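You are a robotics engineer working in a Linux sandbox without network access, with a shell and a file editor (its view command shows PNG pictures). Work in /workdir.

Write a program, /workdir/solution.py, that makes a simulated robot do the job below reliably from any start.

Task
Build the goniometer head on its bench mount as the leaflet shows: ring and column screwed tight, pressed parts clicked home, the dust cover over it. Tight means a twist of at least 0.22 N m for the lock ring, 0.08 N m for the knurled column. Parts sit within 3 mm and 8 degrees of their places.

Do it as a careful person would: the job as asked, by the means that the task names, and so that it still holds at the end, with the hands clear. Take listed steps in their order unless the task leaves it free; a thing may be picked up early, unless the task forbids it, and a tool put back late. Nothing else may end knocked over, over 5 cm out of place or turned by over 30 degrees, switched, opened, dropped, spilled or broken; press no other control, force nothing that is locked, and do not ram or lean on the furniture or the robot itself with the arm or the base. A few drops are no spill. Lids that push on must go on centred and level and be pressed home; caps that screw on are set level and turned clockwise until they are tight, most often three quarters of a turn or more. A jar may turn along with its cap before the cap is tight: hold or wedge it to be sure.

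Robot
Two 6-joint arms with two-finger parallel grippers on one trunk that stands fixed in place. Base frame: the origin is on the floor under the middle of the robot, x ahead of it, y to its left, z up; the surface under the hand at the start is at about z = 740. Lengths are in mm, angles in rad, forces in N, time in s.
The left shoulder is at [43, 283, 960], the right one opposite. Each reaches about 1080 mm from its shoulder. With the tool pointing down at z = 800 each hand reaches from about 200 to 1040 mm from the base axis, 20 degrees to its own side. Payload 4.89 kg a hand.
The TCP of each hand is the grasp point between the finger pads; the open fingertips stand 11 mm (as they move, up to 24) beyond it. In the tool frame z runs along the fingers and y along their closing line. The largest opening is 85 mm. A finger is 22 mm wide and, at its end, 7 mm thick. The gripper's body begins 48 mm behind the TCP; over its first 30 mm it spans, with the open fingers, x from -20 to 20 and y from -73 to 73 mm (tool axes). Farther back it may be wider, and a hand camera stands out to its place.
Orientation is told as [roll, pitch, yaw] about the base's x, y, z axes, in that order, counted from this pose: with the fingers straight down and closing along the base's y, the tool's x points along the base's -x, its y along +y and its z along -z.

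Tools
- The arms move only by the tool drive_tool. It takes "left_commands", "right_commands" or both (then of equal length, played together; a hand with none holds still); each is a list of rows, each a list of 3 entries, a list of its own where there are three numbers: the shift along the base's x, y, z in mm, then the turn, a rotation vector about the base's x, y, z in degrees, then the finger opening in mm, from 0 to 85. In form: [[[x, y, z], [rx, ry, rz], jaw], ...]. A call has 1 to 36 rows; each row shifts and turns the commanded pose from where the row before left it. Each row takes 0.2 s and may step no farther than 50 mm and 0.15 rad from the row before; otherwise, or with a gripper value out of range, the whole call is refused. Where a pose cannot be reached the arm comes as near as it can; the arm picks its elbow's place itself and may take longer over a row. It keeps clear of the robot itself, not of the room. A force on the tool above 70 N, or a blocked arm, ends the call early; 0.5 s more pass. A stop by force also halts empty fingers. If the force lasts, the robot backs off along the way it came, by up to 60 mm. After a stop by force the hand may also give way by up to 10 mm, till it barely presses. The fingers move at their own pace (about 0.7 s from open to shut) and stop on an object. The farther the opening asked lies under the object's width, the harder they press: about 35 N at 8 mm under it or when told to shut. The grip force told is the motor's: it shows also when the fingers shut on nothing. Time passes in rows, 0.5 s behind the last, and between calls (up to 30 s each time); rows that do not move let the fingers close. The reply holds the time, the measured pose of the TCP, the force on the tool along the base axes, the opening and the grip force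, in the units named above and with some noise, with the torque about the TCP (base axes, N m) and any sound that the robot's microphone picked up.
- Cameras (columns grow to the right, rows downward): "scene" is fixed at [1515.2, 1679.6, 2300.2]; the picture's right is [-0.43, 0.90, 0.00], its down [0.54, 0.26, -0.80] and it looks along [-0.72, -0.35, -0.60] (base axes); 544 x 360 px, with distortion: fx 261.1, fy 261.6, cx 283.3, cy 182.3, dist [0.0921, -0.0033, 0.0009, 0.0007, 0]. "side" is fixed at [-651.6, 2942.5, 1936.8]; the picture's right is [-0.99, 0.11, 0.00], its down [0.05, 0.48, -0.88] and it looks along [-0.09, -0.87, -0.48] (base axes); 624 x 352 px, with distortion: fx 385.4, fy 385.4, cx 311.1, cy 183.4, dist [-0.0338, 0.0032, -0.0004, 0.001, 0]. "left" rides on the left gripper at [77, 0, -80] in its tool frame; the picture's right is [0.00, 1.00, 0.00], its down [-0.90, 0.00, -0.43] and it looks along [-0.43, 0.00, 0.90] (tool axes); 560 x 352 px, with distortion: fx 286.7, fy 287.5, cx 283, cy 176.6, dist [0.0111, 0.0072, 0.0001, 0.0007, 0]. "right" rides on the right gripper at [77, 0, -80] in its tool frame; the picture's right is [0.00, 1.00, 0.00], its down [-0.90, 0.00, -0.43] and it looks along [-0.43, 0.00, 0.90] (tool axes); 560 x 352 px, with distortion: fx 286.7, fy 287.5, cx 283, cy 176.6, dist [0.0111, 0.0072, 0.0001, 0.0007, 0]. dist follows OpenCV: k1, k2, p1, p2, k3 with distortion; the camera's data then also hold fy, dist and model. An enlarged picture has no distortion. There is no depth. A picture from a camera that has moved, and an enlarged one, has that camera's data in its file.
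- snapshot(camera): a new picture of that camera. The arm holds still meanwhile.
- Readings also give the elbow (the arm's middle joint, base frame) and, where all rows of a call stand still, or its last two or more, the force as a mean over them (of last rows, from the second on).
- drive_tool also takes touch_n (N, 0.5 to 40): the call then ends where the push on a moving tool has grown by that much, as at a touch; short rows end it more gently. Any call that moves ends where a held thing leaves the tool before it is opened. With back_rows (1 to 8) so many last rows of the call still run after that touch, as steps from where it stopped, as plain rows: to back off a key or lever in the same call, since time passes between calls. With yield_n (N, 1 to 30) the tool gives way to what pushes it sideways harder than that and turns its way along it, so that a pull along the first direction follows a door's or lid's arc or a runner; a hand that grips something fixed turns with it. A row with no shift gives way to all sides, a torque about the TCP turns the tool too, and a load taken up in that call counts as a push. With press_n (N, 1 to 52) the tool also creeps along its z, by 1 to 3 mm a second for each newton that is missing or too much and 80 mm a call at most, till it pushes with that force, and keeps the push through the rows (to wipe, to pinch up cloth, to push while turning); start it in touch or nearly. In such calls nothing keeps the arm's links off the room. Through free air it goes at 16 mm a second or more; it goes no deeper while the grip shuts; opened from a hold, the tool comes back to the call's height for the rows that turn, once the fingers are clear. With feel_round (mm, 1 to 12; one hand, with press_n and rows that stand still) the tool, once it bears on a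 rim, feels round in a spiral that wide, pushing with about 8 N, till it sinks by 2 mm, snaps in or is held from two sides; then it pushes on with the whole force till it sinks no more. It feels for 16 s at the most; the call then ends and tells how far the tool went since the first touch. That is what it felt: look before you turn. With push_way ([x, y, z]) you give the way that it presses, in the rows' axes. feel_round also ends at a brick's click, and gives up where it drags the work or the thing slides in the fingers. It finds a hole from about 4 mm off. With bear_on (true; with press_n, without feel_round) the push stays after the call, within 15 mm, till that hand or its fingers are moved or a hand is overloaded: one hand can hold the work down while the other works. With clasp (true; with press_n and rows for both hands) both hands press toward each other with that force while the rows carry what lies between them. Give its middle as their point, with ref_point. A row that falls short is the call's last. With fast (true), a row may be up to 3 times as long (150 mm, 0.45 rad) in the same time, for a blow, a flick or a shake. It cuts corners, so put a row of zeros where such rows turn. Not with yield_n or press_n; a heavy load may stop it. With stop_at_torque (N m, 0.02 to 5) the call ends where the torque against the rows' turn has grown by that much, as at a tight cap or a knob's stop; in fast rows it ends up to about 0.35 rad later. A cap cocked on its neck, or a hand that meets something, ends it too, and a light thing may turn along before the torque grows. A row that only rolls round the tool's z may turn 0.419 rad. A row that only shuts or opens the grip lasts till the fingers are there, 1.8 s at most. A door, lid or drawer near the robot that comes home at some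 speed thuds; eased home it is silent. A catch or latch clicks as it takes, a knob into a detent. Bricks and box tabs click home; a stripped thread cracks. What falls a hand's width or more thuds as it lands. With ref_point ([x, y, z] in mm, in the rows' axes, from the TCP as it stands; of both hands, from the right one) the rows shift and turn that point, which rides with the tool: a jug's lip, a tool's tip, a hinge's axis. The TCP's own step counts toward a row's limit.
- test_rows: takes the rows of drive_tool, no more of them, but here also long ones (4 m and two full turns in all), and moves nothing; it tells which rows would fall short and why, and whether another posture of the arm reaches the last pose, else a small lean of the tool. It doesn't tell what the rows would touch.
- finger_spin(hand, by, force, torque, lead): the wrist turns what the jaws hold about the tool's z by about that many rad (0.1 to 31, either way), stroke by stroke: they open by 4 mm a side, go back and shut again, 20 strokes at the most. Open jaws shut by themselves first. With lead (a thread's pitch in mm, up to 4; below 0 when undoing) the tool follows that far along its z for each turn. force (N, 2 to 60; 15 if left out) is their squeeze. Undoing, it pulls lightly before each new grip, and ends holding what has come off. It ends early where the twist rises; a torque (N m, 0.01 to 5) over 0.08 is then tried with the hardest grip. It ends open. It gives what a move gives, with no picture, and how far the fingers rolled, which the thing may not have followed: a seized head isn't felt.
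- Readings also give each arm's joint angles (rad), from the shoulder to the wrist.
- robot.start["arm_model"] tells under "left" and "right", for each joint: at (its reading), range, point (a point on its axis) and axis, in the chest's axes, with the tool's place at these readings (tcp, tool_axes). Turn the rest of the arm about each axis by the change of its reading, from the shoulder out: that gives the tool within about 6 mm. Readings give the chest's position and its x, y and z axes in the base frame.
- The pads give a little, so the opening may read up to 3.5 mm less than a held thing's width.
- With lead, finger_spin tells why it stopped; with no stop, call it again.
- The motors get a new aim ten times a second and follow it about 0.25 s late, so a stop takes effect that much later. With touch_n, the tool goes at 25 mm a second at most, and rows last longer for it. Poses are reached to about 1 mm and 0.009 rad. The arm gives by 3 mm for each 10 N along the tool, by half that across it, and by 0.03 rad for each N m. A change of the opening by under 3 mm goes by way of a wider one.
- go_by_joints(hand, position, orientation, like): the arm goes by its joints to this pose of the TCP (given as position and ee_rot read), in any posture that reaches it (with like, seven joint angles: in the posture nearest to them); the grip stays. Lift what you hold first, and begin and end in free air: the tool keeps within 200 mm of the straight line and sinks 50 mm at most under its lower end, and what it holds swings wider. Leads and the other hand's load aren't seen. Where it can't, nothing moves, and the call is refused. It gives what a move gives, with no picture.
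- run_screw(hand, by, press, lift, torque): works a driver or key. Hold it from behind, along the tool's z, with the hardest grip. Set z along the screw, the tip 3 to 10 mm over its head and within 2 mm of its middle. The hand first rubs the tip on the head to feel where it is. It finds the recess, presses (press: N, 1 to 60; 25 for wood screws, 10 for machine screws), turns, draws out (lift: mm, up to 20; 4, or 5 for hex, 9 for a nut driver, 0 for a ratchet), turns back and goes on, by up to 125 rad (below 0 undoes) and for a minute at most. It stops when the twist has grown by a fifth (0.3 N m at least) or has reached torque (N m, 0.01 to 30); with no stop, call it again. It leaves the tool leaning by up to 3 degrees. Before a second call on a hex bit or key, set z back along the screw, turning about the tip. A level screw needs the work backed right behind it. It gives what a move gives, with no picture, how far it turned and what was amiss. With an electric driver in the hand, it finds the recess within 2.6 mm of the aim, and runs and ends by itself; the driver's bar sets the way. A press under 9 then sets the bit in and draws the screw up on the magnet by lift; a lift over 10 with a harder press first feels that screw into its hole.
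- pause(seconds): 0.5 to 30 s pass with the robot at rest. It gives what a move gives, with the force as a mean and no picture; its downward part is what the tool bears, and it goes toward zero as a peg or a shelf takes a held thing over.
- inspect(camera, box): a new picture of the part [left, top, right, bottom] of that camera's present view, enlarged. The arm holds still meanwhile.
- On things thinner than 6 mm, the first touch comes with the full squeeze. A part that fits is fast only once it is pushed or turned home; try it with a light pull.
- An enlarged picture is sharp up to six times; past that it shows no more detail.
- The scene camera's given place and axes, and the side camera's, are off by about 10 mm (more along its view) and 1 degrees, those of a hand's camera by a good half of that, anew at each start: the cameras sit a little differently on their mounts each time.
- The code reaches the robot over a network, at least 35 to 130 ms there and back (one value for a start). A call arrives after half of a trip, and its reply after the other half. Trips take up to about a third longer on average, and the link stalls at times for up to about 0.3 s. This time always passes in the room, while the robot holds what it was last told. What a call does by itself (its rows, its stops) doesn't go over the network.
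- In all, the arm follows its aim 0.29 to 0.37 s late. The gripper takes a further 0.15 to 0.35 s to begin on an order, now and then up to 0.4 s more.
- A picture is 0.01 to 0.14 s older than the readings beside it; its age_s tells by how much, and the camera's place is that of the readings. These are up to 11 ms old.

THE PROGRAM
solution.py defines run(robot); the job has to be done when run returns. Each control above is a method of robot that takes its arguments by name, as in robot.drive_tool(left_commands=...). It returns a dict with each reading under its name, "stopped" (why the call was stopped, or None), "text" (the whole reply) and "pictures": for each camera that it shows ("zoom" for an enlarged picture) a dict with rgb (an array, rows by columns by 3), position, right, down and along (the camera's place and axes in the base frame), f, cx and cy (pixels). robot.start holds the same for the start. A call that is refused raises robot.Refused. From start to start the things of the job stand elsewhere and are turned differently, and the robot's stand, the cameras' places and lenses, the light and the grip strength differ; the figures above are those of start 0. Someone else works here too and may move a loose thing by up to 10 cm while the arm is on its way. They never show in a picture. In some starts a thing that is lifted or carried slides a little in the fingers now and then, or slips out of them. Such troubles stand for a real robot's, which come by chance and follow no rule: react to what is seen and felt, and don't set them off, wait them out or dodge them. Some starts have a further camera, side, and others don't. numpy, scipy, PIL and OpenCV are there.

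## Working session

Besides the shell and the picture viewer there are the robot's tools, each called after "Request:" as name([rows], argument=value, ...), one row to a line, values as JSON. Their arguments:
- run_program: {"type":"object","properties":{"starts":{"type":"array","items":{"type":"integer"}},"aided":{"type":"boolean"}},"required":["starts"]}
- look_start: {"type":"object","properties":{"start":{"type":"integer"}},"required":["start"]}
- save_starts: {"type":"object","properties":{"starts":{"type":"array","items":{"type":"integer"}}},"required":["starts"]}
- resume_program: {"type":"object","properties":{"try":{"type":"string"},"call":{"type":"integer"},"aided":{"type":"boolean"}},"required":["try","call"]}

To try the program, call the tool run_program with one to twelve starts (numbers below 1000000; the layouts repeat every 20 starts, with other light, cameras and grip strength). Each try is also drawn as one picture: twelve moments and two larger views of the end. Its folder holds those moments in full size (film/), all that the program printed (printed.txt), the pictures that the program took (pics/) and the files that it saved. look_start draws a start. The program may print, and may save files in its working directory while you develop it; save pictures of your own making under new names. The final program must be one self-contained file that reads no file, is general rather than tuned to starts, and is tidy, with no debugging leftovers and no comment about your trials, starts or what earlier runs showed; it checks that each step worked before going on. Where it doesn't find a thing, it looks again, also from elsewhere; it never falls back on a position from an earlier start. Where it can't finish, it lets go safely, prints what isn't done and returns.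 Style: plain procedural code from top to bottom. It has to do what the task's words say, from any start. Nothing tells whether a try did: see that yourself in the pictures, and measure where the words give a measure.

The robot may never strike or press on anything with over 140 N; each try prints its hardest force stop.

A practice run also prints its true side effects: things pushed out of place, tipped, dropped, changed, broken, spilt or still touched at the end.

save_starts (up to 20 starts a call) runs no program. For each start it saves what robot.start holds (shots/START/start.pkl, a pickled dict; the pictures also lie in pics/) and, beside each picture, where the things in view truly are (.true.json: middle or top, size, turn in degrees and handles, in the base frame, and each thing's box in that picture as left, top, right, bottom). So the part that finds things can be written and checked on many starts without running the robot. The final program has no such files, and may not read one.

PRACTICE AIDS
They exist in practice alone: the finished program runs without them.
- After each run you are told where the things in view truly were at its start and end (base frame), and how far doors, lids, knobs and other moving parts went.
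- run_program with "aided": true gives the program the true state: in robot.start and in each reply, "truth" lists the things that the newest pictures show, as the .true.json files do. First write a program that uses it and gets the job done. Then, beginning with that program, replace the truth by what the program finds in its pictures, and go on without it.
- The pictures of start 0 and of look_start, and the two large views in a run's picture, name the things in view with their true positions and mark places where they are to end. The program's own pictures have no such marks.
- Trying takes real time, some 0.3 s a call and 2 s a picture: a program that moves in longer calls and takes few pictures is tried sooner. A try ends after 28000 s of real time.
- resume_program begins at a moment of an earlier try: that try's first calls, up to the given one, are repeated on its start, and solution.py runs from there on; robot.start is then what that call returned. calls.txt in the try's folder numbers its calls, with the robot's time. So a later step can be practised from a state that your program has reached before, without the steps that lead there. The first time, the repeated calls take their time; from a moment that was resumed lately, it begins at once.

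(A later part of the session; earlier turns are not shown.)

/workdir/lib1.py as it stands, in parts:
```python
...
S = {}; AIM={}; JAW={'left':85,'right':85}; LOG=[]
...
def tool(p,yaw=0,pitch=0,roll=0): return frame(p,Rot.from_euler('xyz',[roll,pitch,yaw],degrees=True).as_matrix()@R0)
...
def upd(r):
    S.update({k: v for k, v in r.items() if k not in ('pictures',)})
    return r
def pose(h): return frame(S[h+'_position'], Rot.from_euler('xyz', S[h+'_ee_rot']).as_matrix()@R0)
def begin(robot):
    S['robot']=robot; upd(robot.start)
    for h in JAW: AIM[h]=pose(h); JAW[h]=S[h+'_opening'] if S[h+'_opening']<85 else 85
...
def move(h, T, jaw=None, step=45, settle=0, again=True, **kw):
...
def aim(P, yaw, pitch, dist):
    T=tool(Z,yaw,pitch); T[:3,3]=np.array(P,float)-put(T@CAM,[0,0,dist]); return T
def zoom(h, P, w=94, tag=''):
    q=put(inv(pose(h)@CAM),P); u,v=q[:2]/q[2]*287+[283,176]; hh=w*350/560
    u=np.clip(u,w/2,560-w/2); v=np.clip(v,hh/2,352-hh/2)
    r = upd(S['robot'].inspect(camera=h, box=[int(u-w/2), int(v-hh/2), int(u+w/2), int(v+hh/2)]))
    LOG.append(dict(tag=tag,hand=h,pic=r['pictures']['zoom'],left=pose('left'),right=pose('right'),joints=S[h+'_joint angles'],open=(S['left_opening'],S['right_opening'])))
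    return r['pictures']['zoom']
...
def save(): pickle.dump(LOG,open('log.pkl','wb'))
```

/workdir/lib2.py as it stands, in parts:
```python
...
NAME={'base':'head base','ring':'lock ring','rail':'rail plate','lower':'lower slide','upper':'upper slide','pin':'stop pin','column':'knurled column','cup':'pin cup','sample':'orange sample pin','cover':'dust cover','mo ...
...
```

View /workdir/v/a.png

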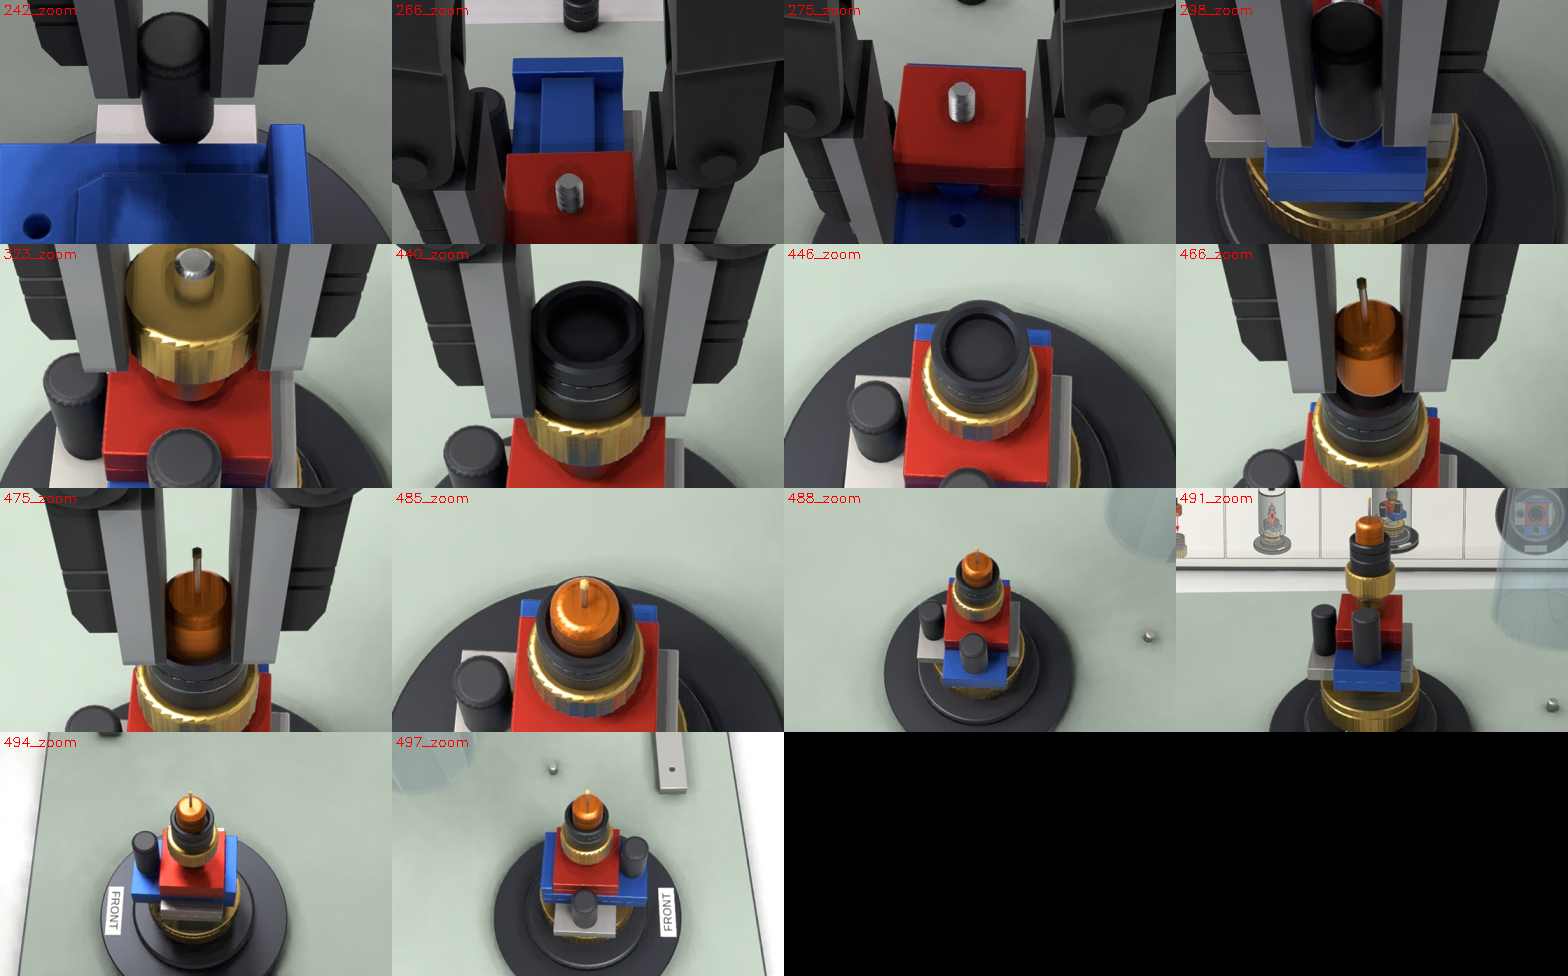

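```bash
cd /workdir && df -h . | tail -1; cat > e2.py <<'EOF'
TR={}
def note():
    for t in S['truth']:
        if 'centre' in t and 'size' in t: TR[(t['name'],)+tuple(round(c/15) for c in t['centre'][:2]) if t['name']=='stop pin' else t['name']]=t
def shot(h,box,tag):
    r=upd(S['robot'].inspect(camera=h,box=box)); note()
    LOG.append(dict(tag=tag,hand=h,box=box,pic=r['pictures']['zoom'],left=pose('left'),right=pose('right')))
def both(L,R):
    rows={}
    n=max(int(math.ceil(np.linalg.norm(T[:3,3]-AIM[h][:3,3])/45)) for h,T in (('left',L),('right',R)))+1
    for h,T in (('left',L),('right',R)):
        rows[h+'_commands']=[[list((T[:3,3]-AIM[h][:3,3])/n),Z,85]]*n+[[Z,Z,85]]*3; AIM[h]=T
    upd(S['robot'].drive_tool(**rows))
def run(robot):
    begin(robot); note()
    for x in (687,437):
        both(tool((x,190,1060)),tool((x,-210,1060)))
        for h in ('left','right'):
            for v in (0,115):
                for u in (99,283): shot(h,[u,v,u+184,v+115],'survey')
    m=np.array(TR['bench mount']['centre'],float); m[2]=780
    for h,o,s in (('left','right',1),('right','left',-1)):
        move(o,tool((430,-s*400,1080)))
        for T,w in ((tool((m[0]+77,m[1],1030)),190),(aim(m,0,-30,240),240),(tool(m+[0,0,70],60*s),280),(tool(m+[0,0,50],-30*s),300),(tool(m+[0,0,50],-120*s),300),(tool(m+[0,-77*s,200],-90*s),220)):
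            move(h,T,settle=3); zoom(h,m-[0,0,10],w,'calib')
        move(h,tool((m[0],m[1],1030)))
        cover=np.array(TR['dust cover']['centre'])
        things=[t for t in TR.values() if t['name'] in NAME.values() and t['name']!='bench mount' and (t['centre'][1]>0)==(s>0)]
        for t in sorted(things,key=lambda t:t['centre'][0]):
            c=np.array(t['centre'],float); w=260 if 'cover' in t['name'] else 120 if max(t['size'])>32 else 94
            move(h,tool((min(c[0]+50,830),c[1],1040)),settle=3); zoom(h,c,w,('A',t))
            move(h,tool((c[0]-50,c[1]-s*90,1040)),settle=3); zoom(h,c,w,('B',t))
            if np.hypot(*(c-cover)[:2])>160 and c[0]<m[0]+170:
                move(h,tool((c[0],c[1],1000)));move(h,tool((c[0],c[1],c[2]+75)),settle=3); zoom(h,c,int(w*1.6),('C',t)); move(h,tool((c[0],c[1],1040)))
    LOG.append(dict(tag='truth',truth=list(TR.values())))
    save()
EOF
cat lib1.py lib2.py e2.py > solution.py
```

```text
/dev/vda        252G  1.8G   80G   3% /
```

Request:
run_program(starts=[100,101,103,104,106,107,109,114,115,116,117,118], aided=true)

```text
start 100: the program ran to its end; ended at 134 s after 116 calls; force stops 0; side effects: none; picture: runs/013_start100/film.png
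truly, at the start (base frame, mm): head base middle [526.0, 31.0, 755.0], turned 156.0 degrees; lower slide middle [779.0, 134.0, 757.0], turned 102.0 degrees; upper slide middle [718.0, 73.0, 758.0], turned 125.0 degrees; orange sample pin middle [620.0, -280.0, 771.0], turned -90.0 degrees; dust cover middle [550.0, -354.0, 824.0], turned 177.0 degrees; lock ring middle [681.0, 221.0, 756.0], turned -49.0 degrees; rail plate middle [806.0, 199.0, 755.0], turned -25.0 degrees; stop pin middle [541.0, -237.0, 755.0], turned -103.0 degrees; stop pin middle [628.0, -232.0, 763.0], turned 50.0 degrees; knurled column middle [861.0, -354.0, 755.0], turned 112.0 degrees; pin cup middle [840.0, -2.0, 749.0], turned -88.0 degrees; bench mount middle [670.0, -30.0, 767.0], turned -90.0 degrees; goniometer head board middle [690.0, -30.0, 752.0], turned -90.0 degrees
truly, at the end (base frame, mm): head base middle [526.0, 31.0, 755.0], turned 156.0 degrees; lower slide middle [779.0, 134.0, 757.0], turned 102.0 degrees; upper slide middle [718.0, 73.0, 758.0], turned 125.0 degrees; dust cover middle [550.0, -354.0, 824.0], turned 177.0 degrees; lock ring middle [681.0, 221.0, 756.0], turned -49.0 degrees; rail plate middle [806.0, 199.0, 755.0], turned -25.0 degrees; knurled column middle [861.0, -354.0, 755.0], turned 112.0 degrees; pin cup middle [840.0, -2.0, 749.0], turned -88.0 degrees; goniometer head leaflet middle [960.0, -29.0, 873.0], turned -92.0 degrees; bench mount middle [670.0, -30.0, 767.0], turned -90.0 degrees; goniometer head board middle [690.0, -30.0, 752.0], turned -90.0 degrees; teal t-shirt middle [429.0, 722.0, 764.0]
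truly, parts that move: brown carton front bottom flap turns from 90 (shut) to 0 (open) degrees: 0 at the start, 0 to 0 on the way, 0 at the end

start 101: the program ran to its end; ended at 216 s after 167 calls; force stops 0; side effects: none; picture: runs/013_start101/film.png
truly, at the start (base frame, mm): head base middle [598.0, 173.0, 763.0], turned 119.0 degrees; lower slide middle [519.0, 268.0, 757.0], turned 47.0 degrees; orange sample pin middle [520.0, -230.0, 771.0], turned -90.0 degrees; dust cover middle [707.0, -294.0, 825.0], turned -167.0 degrees; lock ring middle [596.0, 255.0, 756.0], turned -168.0 degrees; rail plate middle [681.0, -96.0, 755.0], turned 81.0 degrees; stop pin middle [538.0, 208.0, 763.0], turned -128.0 degrees; stop pin middle [649.0, 18.0, 763.0], turned 152.0 degrees; bench mount middle [570.0, 20.0, 767.0], turned -90.0 degrees; goniometer head board middle [590.0, 20.0, 752.0], turned -90.0 degrees; goniometer head leaflet middle [862.0, 13.0, 873.0], turned -89.0 degrees
truly, at the end (base frame, mm): head base middle [598.0, 173.0, 763.0], turned 119.0 degrees; lower slide middle [519.0, 268.0, 757.0], turned 47.0 degrees; dust cover middle [707.0, -294.0, 825.0], turned -167.0 degrees; lock ring middle [596.0, 255.0, 756.0], turned -168.0 degrees; rail plate middle [681.0, -96.0, 755.0], turned 81.0 degrees; stop pin middle [538.0, 208.0, 763.0], turned -128.0 degrees; stop pin middle [649.0, 18.0, 763.0], turned 152.0 degrees; goniometer head leaflet middle [862.0, 13.0, 873.0], turned -89.0 degrees; bench mount middle [570.0, 20.0, 767.0], turned -90.0 degrees; goniometer head board middle [590.0, 20.0, 752.0], turned -90.0 degrees

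start 103: the program ran to its end; ended at 174 s after 148 calls; force stops 0; side effects: none; picture: runs/013_start103/film.png
truly, at the start (base frame, mm): head base middle [715.0, -120.0, 763.0], turned 93.0 degrees; lower slide middle [453.0, 126.0, 756.0], turned -45.0 degrees; orange sample pin middle [520.0, -230.0, 771.0], turned -90.0 degrees; dust cover middle [425.0, -225.0, 824.0], turned 98.0 degrees; lock ring middle [689.0, 136.0, 756.0], turned -90.0 degrees; rail plate middle [528.0, 195.0, 755.0], turned -9.0 degrees; stop pin middle [694.0, -54.0, 763.0], turned -128.0 degrees; knurled column middle [690.0, -320.0, 755.0], turned 88.0 degrees; goniometer head leaflet middle [851.0, 52.0, 873.0], turned -91.0 degrees; bench mount middle [570.0, 20.0, 767.0], turned -90.0 degrees; goniometer head board middle [590.0, 20.0, 752.0], turned -90.0 degrees
truly, at the end (base frame, mm): head base middle [715.0, -120.0, 763.0], turned 93.0 degrees; lower slide middle [453.0, 126.0, 756.0], turned -45.0 degrees; dust cover middle [425.0, -225.0, 824.0], turned 98.0 degrees; lock ring middle [689.0, 136.0, 756.0], turned -90.0 degrees; rail plate middle [528.0, 195.0, 755.0], turned -9.0 degrees; stop pin middle [694.0, -54.0, 763.0], turned -128.0 degrees; knurled column middle [690.0, -320.0, 755.0], turned 88.0 degrees; goniometer head leaflet middle [851.0, 52.0, 873.0], turned -91.0 degrees; bench mount middle [570.0, 20.0, 767.0], turned -90.0 degrees; goniometer head board middle [590.0, 20.0, 752.0], turned -90.0 degrees
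truly, parts that move: brown carton back bottom flap turns from 90 (shut) to 0 (open) degrees: 0 at the start, 0 to 0 on the way, 0 at the end; brown carton back wall turns from 90 (shut) to 0 (open) degrees: 178 at the start, 178 to 178 on the way, 178 at the end

start 104: the program ran to its end; ended at 154 s after 129 calls; force stops 0; side effects: none; picture: runs/013_start104/film.png
truly, at the start (base frame, mm): head base middle [448.0, 164.0, 760.0], turned 59.0 degrees; lower slide middle [576.0, 176.0, 757.0], turned -5.0 degrees; upper slide middle [659.0, -100.0, 758.0], turned -25.0 degrees; orange sample pin middle [520.0, -280.0, 771.0], turned -90.0 degrees; dust cover middle [377.0, -258.0, 820.0], turned -15.0 degrees; lock ring middle [684.0, 121.0, 756.0], turned 120.0 degrees; rail plate middle [457.0, 1.0, 754.0], turned 176.0 degrees; stop pin middle [711.0, 47.0, 763.0], turned 74.0 degrees; stop pin middle [470.0, -359.0, 755.0], turned 148.0 degrees; knurled column middle [715.0, -7.0, 763.0], turned 83.0 degrees; bench mount middle [570.0, -30.0, 767.0], turned -90.0 degrees; goniometer head leaflet middle [852.0, 36.0, 873.0], turned -91.0 degrees; goniometer head board middle [590.0, -30.0, 752.0], turned -90.0 degrees
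truly, at the end (base frame, mm): head base middle [448.0, 164.0, 760.0], turned 59.0 degrees; lower slide middle [576.0, 176.0, 757.0], turned -5.0 degrees; upper slide middle [659.0, -100.0, 758.0], turned -25.0 degrees; dust cover middle [377.0, -258.0, 820.0], turned -15.0 degrees; lock ring middle [684.0, 121.0, 756.0], turned 120.0 degrees; rail plate middle [457.0, 1.0, 754.0], turned 176.0 degrees; stop pin middle [711.0, 47.0, 763.0], turned 74.0 degrees; knurled column middle [715.0, -7.0, 763.0], turned 83.0 degrees; goniometer head leaflet middle [852.0, 36.0, 873.0], turned -91.0 degrees; bench mount middle [570.0, -30.0, 767.0], turned -90.0 degrees; goniometer head board middle [590.0, -30.0, 752.0], turned -90.0 degrees

start 106: the program ran to its end; ended at 206 s after 158 calls; force stops 0; side effects: none; picture: runs/013_start106/film.png
truly, at the start (base frame, mm): head base middle [769.0, 219.0, 763.0], turned -116.0 degrees; lower slide middle [565.0, 156.0, 757.0], turned 90.0 degrees; upper slide middle [495.0, 119.0, 755.0], turned 130.0 degrees; orange sample pin middle [570.0, -280.0, 771.0], turned -90.0 degrees; dust cover middle [732.0, -189.0, 828.0], turned 168.0 degrees; lock ring middle [610.0, 73.0, 756.0], turned 74.0 degrees; rail plate middle [498.0, 223.0, 753.0], turned -139.0 degrees; stop pin middle [495.0, -227.0, 746.0], turned 90.0 degrees; stop pin middle [790.0, -82.0, 746.0], turned 90.0 degrees; knurled column middle [525.0, 6.0, 763.0], turned -161.0 degrees; pin cup middle [670.0, -362.0, 747.0], turned -102.0 degrees; bench mount middle [620.0, -30.0, 767.0], turned -90.0 degrees; goniometer head board middle [640.0, -30.0, 752.0], turned -90.0 degrees
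truly, at the end (base frame, mm): head base middle [769.0, 219.0, 763.0], turned -116.0 degrees; lower slide middle [565.0, 156.0, 757.0], turned 90.0 degrees; upper slide middle [495.0, 119.0, 755.0], turned 130.0 degrees; dust cover middle [732.0, -189.0, 828.0], turned 168.0 degrees; lock ring middle [610.0, 73.0, 756.0], turned 74.0 degrees; rail plate middle [498.0, 223.0, 753.0], turned -139.0 degrees; stop pin middle [790.0, -82.0, 746.0], turned 90.0 degrees; knurled column middle [525.0, 6.0, 763.0], turned -161.0 degrees; goniometer head leaflet middle [906.0, -57.0, 873.0], turned -92.0 degrees; bench mount middle [620.0, -30.0, 767.0], turned -90.0 degrees; goniometer head board middle [640.0, -30.0, 752.0], turned -90.0 degrees
truly, parts that move: brown carton back top flap turns from 90 (shut) to 0 (open) degrees: 0 at the start, 0 to 0 on the way, 0 at the end; brown carton front top flap turns from 90 (shut) to 0 (open) degrees: 0 at the start, 0 to 0 on the way, 0 at the end

start 107: the program ran to its end; ended at 192 s after 149 calls; force stops 0; side effects: none; picture: runs/013_start107/film.png
truly, at the start (base frame, mm): head base middle [666.0, 22.0, 763.0], turned 30.0 degrees; lower slide middle [398.0, -136.0, 749.0], turned -67.0 degrees; upper slide middle [533.0, 179.0, 758.0], turned 68.0 degrees; orange sample pin middle [520.0, -280.0, 771.0], turned -90.0 degrees; dust cover middle [617.0, -258.0, 828.0], turned -122.0 degrees; lock ring middle [473.0, 261.0, 756.0], turned -49.0 degrees; rail plate middle [418.0, -7.0, 747.0], turned 106.0 degrees; stop pin middle [436.0, 88.0, 755.0], turned 57.0 degrees; stop pin middle [555.0, -367.0, 755.0], turned -97.0 degrees; knurled column middle [596.0, 143.0, 763.0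], turned 98.0 degrees; pin cup middle [738.0, -26.0, 749.0], turned -88.0 degrees; bench mount middle [570.0, -30.0, 767.0], turned -90.0 degrees; goniometer head board middle [590.0, -30.0, 752.0], turned -90.0 degrees; goniometer head leaflet middle [859.0, -40.0, 873.0], turned -92.0 degrees
truly, at the end (base frame, mm): head base middle [666.0, 22.0, 763.0], turned 30.0 degrees; lower slide middle [398.0, -136.0, 749.0], turned -67.0 degrees; upper slide middle [533.0, 179.0, 758.0], turned 68.0 degrees; dust cover middle [617.0, -258.0, 828.0], turned -122.0 degrees; lock ring middle [473.0, 261.0, 756.0], turned -49.0 degrees; rail plate middle [418.0, -7.0, 747.0], turned 106.0 degrees; stop pin middle [436.0, 88.0, 755.0], turned 57.0 degrees; knurled column middle [596.0, 143.0, 763.0], turned 98.0 degrees; pin cup middle [738.0, -26.0, 749.0], turned -88.0 degrees; goniometer head leaflet middle [859.0, -40.0, 873.0], turned -92.0 degrees; bench mount middle [570.0, -30.0, 767.0], turned -90.0 degrees; goniometer head board middle [590.0, -30.0, 752.0], turned -90.0 degrees
truly, parts that move: brown carton back top flap turns from 90 (shut) to 0 (open) degrees: 0 at the start, 0 to 0 on the way, 0 at the end

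start 109: the program ran to its end; ended at 202 s after 152 calls; force stops 0; side effects: none; picture: runs/013_start109/film.png
truly, at the start (base frame, mm): head base middle [662.0, 151.0, 763.0], turned -112.0 degrees; lower slide middle [773.0, 147.0, 757.0], turned -140.0 degrees; upper slide middle [582.0, 327.0, 758.0], turned 125.0 degrees; orange sample pin middle [620.0, -230.0, 771.0], turned -90.0 degrees; dust cover middle [854.0, -281.0, 824.0], turned 57.0 degrees; lock ring middle [706.0, 288.0, 756.0], turned -33.0 degrees; rail plate middle [777.0, 255.0, 755.0], turned -71.0 degrees; stop pin middle [614.0, 115.0, 763.0], turned 52.0 degrees; stop pin middle [573.0, -308.0, 746.0], turned 180.0 degrees; knurled column middle [620.0, -284.0, 763.0], turned -28.0 degrees; pin cup middle [804.0, 5.0, 755.0], turned 131.0 degrees
truly, at the end (base frame, mm): head base middle [662.0, 151.0, 763.0], turned -112.0 degrees; lower slide middle [773.0, 147.0, 757.0], turned -140.0 degrees; upper slide middle [582.0, 327.0, 758.0], turned 125.0 degrees; dust cover middle [854.0, -281.0, 824.0], turned 57.0 degrees; lock ring middle [706.0, 288.0, 756.0], turned -33.0 degrees; rail plate middle [777.0, 255.0, 755.0], turned -71.0 degrees; stop pin middle [614.0, 115.0, 763.0], turned 52.0 degrees; pin cup middle [804.0, 5.0, 755.0], turned 131.0 degrees; goniometer head leaflet middle [943.0, 34.0, 873.0], turned -90.0 degrees; bench mount middle [670.0, 20.0, 767.0], turned -90.0 degrees; goniometer head board middle [690.0, 20.0, 752.0], turned -90.0 degrees
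truly, parts that move: brown carton back top flap turns from 90 (shut) to 0 (open) degrees: 0 at the start, 0 to 0 on the way, 0 at the end

start 114: the program ran to its end; ended at 191 s after 151 calls; force stops 0; side effects: none; picture: runs/013_start114/film.png
truly, at the start (base frame, mm): head base middle [742.0, 12.0, 763.0], turned 6.0 degrees; lower slide middle [755.0, 237.0, 756.0], turned 113.0 degrees; upper slide middle [604.0, 14.0, 758.0], turned 95.0 degrees; orange sample pin middle [570.0, -330.0, 771.0], turned -90.0 degrees; dust cover middle [786.0, -342.0, 826.0], turned 179.0 degrees; lock ring middle [528.0, 102.0, 756.0], turned -1.0 degrees; rail plate middle [504.0, -260.0, 753.0], turned 97.0 degrees; stop pin middle [581.0, -232.0, 763.0], turned 126.0 degrees; stop pin middle [539.0, -109.0, 763.0], turned -117.0 degrees; knurled column middle [792.0, -217.0, 751.0], turned 95.0 degrees; pin cup middle [690.0, -283.0, 755.0], turned 65.0 degrees; bench mount middle [620.0, -80.0, 767.0], turned -90.0 degrees; goniometer head board middle [640.0, -80.0, 752.0], turned -90.0 degrees; goniometer head leaflet middle [900.0, -80.0, 873.0], turned -90.0 degrees
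truly, at the end (base frame, mm): head base middle [742.0, 12.0, 763.0], turned 6.0 degrees; lower slide middle [755.0, 237.0, 756.0], turned 113.0 degrees; upper slide middle [604.0, 14.0, 758.0], turned 95.0 degrees; dust cover middle [786.0, -342.0, 826.0], turned 179.0 degrees; lock ring middle [528.0, 102.0, 756.0], turned -1.0 degrees; rail plate middle [504.0, -260.0, 753.0], turned 97.0 degrees; stop pin middle [581.0, -232.0, 763.0], turned 126.0 degrees; stop pin middle [539.0, -109.0, 763.0], turned -117.0 degrees; knurled column middle [792.0, -217.0, 751.0], turned 95.0 degrees; pin cup middle [690.0, -283.0, 755.0], turned 65.0 degrees; goniometer head leaflet middle [900.0, -80.0, 873.0], turned -90.0 degrees; bench mount middle [620.0, -80.0, 767.0], turned -90.0 degrees; goniometer head board middle [640.0, -80.0, 752.0], turned -90.0 degrees; teal t-shirt middle [378.0, 672.0, 764.0]; laundry basket middle [485.0, 675.0, 785.0], turned 0.0 degrees; red t-shirt middle [591.0, 678.0, 764.0]
truly, parts that move: brown carton back top flap turns from 90 (shut) to 0 (open) degrees: 0 at the start, 0 to 0 on the way, 0 at the end; brown carton left top flap turns from 90 (shut) to 0 (open) degrees: 0 at the start, 0 to 0 on the way, 0 at the end

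start 115: the program ran to its end; ended at 152 s after 126 calls; force stops 0; side effects: none; picture: runs/013_start115/film.png
truly, at the start (base frame, mm): head base middle [577.0, 141.0, 763.0], turned 23.0 degrees; lower slide middle [710.0, -26.0, 757.0], turned 38.0 degrees; upper slide middle [468.0, 37.0, 758.0], turned 9.0 degrees; orange sample pin middle [520.0, -330.0, 771.0], turned -90.0 degrees; dust cover middle [698.0, -291.0, 828.0], turned -91.0 degrees; lock ring middle [443.0, 200.0, 753.0], turned 140.0 degrees; rail plate middle [615.0, -230.0, 755.0], turned 3.0 degrees; stop pin middle [627.0, -348.0, 763.0], turned -44.0 degrees; knurled column middle [690.0, -212.0, 763.0], turned -83.0 degrees; pin cup middle [528.0, -268.0, 755.0], turned 125.0 degrees; goniometer head leaflet middle [850.0, 32.0, 873.0], turned -90.0 degrees; bench mount middle [570.0, -80.0, 767.0], turned -90.0 degrees; goniometer head board middle [590.0, -80.0, 752.0], turned -90.0 degrees
truly, at the end (base frame, mm): head base middle [577.0, 141.0, 763.0], turned 23.0 degrees; lower slide middle [710.0, -26.0, 757.0], turned 38.0 degrees; dust cover middle [698.0, -291.0, 828.0], turned -91.0 degrees; lock ring middle [443.0, 200.0, 753.0], turned 140.0 degrees; rail plate middle [615.0, -230.0, 755.0], turned 3.0 degrees; stop pin middle [627.0, -348.0, 763.0], turned -44.0 degrees; knurled column middle [690.0, -212.0, 763.0], turned -83.0 degrees; goniometer head leaflet middle [850.0, 32.0, 873.0], turned -90.0 degrees; bench mount middle [570.0, -80.0, 767.0], turned -90.0 degrees; goniometer head board middle [590.0, -80.0, 752.0], turned -90.0 degrees; laundry basket middle [435.0, 675.0, 785.0], turned 0.0 degrees; teal t-shirt middle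 [329.0, 672.0, 764.0]; red t-shirt middle [541.0, 678.0, 764.0]

start 116: the program ran to its end; ended at 195 s after 159 calls; force stops 0; side effects: none; picture: runs/013_start116/film.png
truly, at the start (base frame, mm): head base middle [594.0, 164.0, 763.0], turned -169.0 degrees; lower slide middle [749.0, 243.0, 757.0], turned 56.0 degrees; upper slide middle [391.0, 108.0, 750.0], turned 60.0 degrees; orange sample pin middle [570.0, -280.0, 771.0], turned -90.0 degrees; dust cover middle [579.0, -407.0, 820.0], turned -1.0 degrees; lock ring middle [673.0, 186.0, 756.0], turned 146.0 degrees; rail plate middle [733.0, -123.0, 755.0], turned -75.0 degrees; stop pin middle [486.0, -105.0, 746.0], turned -89.0 degrees; stop pin middle [495.0, -306.0, 746.0], turned 94.0 degrees; knurled column middle [479.0, 58.0, 755.0], turned -83.0 degrees; pin cup middle [518.0, 37.0, 755.0], turned 19.0 degrees; bench mount middle [620.0, -30.0, 767.0], turned -90.0 degrees; goniometer head board middle [640.0, -30.0, 752.0], turned -90.0 degrees; goniometer head leaflet middle [890.0, -86.0, 873.0], turned -89.0 degrees
truly, at the end (base frame, mm): head base middle [594.0, 164.0, 763.0], turned -169.0 degrees; lower slide middle [689.0, 239.0, 757.0], turned 52.0 degrees; upper slide middle [391.0, 108.0, 750.0], turned 60.0 degrees; dust cover middle [579.0, -407.0, 820.0], turned -1.0 degrees; lock ring middle [673.0, 186.0, 756.0], turned 146.0 degrees; rail plate middle [733.0, -123.0, 755.0], turned -75.0 degrees; stop pin middle [486.0, -105.0, 746.0], turned -89.0 degrees; knurled column middle [479.0, 58.0, 755.0], turned -83.0 degrees; pin cup middle [518.0, 37.0, 755.0], turned 19.0 degrees; goniometer head leaflet middle [890.0, -86.0,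 873.0], turned -89.0 degrees; bench mount middle [620.0, -30.0, 767.0], turned -90.0 degrees; goniometer head board middle [640.0, -30.0, 752.0], turned -90.0 degrees

start 117: the program ran to its end; ended at 202 s after 159 calls; force stops 0; side effects: none; picture: runs/013_start117/film.png
truly, at the start (base frame, mm): head base middle [543.0, -73.0, 759.0], turned -91.0 degrees; lower slide middle [588.0, 342.0, 755.0], turned 117.0 degrees; upper slide middle [600.0, 110.0, 758.0], turned 27.0 degrees; orange sample pin middle [605.0, -130.0, 767.0], turned -105.0 degrees; dust cover middle [789.0, -207.0, 828.0], turned -108.0 degrees; lock ring middle [789.0, 121.0, 756.0], turned 168.0 degrees; rail plate middle [767.0, -73.0, 755.0], turned 8.0 degrees; stop pin middle [523.0, 102.0, 755.0], turned -46.0 degrees; stop pin middle [518.0, -199.0, 755.0], turned 98.0 degrees; knurled column middle [707.0, -60.0, 763.0], turned 100.0 degrees; pin cup middle [679.0, -234.0, 755.0], turned -152.0 degrees; bench mount middle [670.0, 20.0, 767.0], turned -90.0 degrees; goniometer head board middle [690.0, 20.0, 752.0], turned -90.0 degrees
truly, at the end (base frame, mm): head base middle [543.0, -73.0, 759.0], turned -91.0 degrees; lower slide middle [588.0, 342.0, 755.0], turned 117.0 degrees; upper slide middle [600.0, 110.0, 758.0], turned 27.0 degrees; orange sample pin middle [605.0, -130.0, 767.0], turned -105.0 degrees; dust cover middle [789.0, -207.0, 828.0], turned -108.0 degrees; lock ring middle [789.0, 121.0, 756.0], turned 168.0 degrees; rail plate middle [767.0, -73.0, 755.0], turned 8.0 degrees; stop pin middle [523.0, 102.0, 755.0], turned -46.0 degrees; stop pin middle [518.0, -199.0, 755.0], turned 98.0 degrees; knurled column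 middle [707.0, -60.0, 763.0], turned 100.0 degrees; pin cup middle [679.0, -234.0, 755.0], turned -152.0 degrees; bench mount middle [670.0, 20.0, 767.0], turned -90.0 degrees; goniometer head board middle [690.0, 20.0, 752.0], turned -90.0 degrees; goniometer head leaflet middle [943.0, 101.0, 873.0], turned -88.0 degrees

start 118: the program ran to its end; ended at 196 s after 147 calls; force stops 0; side effects: none; picture: runs/013_start118/film.png
truly, at the start (base frame, mm): head base middle [752.0, -121.0, 763.0], turned -8.0 degrees; lower slide middle [581.0, 316.0, 757.0], turned -70.0 degrees; upper slide middle [471.0, 143.0, 750.0], turned 158.0 degrees; orange sample pin middle [620.0, -230.0, 771.0], turned -90.0 degrees; dust cover middle [781.0, -264.0, 828.0], turned -170.0 degrees; lock ring middle [549.0, 29.0, 754.0], turned 169.0 degrees; rail plate middle [782.0, 26.0, 755.0], turned -43.0 degrees; stop pin middle [653.0, -81.0, 763.0], turned 44.0 degrees; stop pin middle [851.0, -269.0, 755.0], turned 136.0 degrees; knurled column middle [615.0, -308.0, 755.0], turned 16.0 degrees; pin cup middle [505.0, -145.0, 747.0], turned 55.0 degrees; bench mount middle [670.0, 20.0, 767.0], turned -90.0 degrees; goniometer head board middle [690.0, 20.0, 752.0], turned -90.0 degrees
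truly, at the end (base frame, mm): head base middle [752.0, -121.0, 763.0], turned -8.0 degrees; lower slide middle [581.0, 316.0, 757.0], turned -70.0 degrees; upper slide middle [471.0, 143.0, 750.0], turned 158.0 degrees; dust cover middle [781.0, -264.0, 828.0], turned -170.0 degrees; lock ring middle [549.0, 29.0, 754.0], turned 169.0 degrees; rail plate middle [782.0, 26.0, 755.0], turned -43.0 degrees; stop pin middle [653.0, -81.0, 763.0], turned 44.0 degrees; stop pin middle [851.0, -269.0, 755.0], turned 136.0 degrees; pin cup middle [505.0, -145.0, 747.0], turned 55.0 degrees; goniometer head leaflet middle [947.0, 35.0, 873.0], turned -88.0 degrees; bench mount middle [670.0, 20.0, 767.0], turned -90.0 degrees; goniometer head board middle [690.0, 20.0, 752.0], turned -90.0 degrees
```

```bash
cd /workdir; cat runs/013*/log.txt | cut -c1-150 | head -20; du -sh runs
```

```text
  short right None [ 818.5   -7.8 1038.2] [ 830.   -2. 1040.]
  short right None [ 814.2    1.8 1038.4] [ 790.   88. 1040.]
  short left None [ 824.6   22.9 1041.1] [ 830.    5. 1040.]
  short left None [ 829.1   27.9 1038. ] [ 830.   26. 1040.]
949M	runs
```

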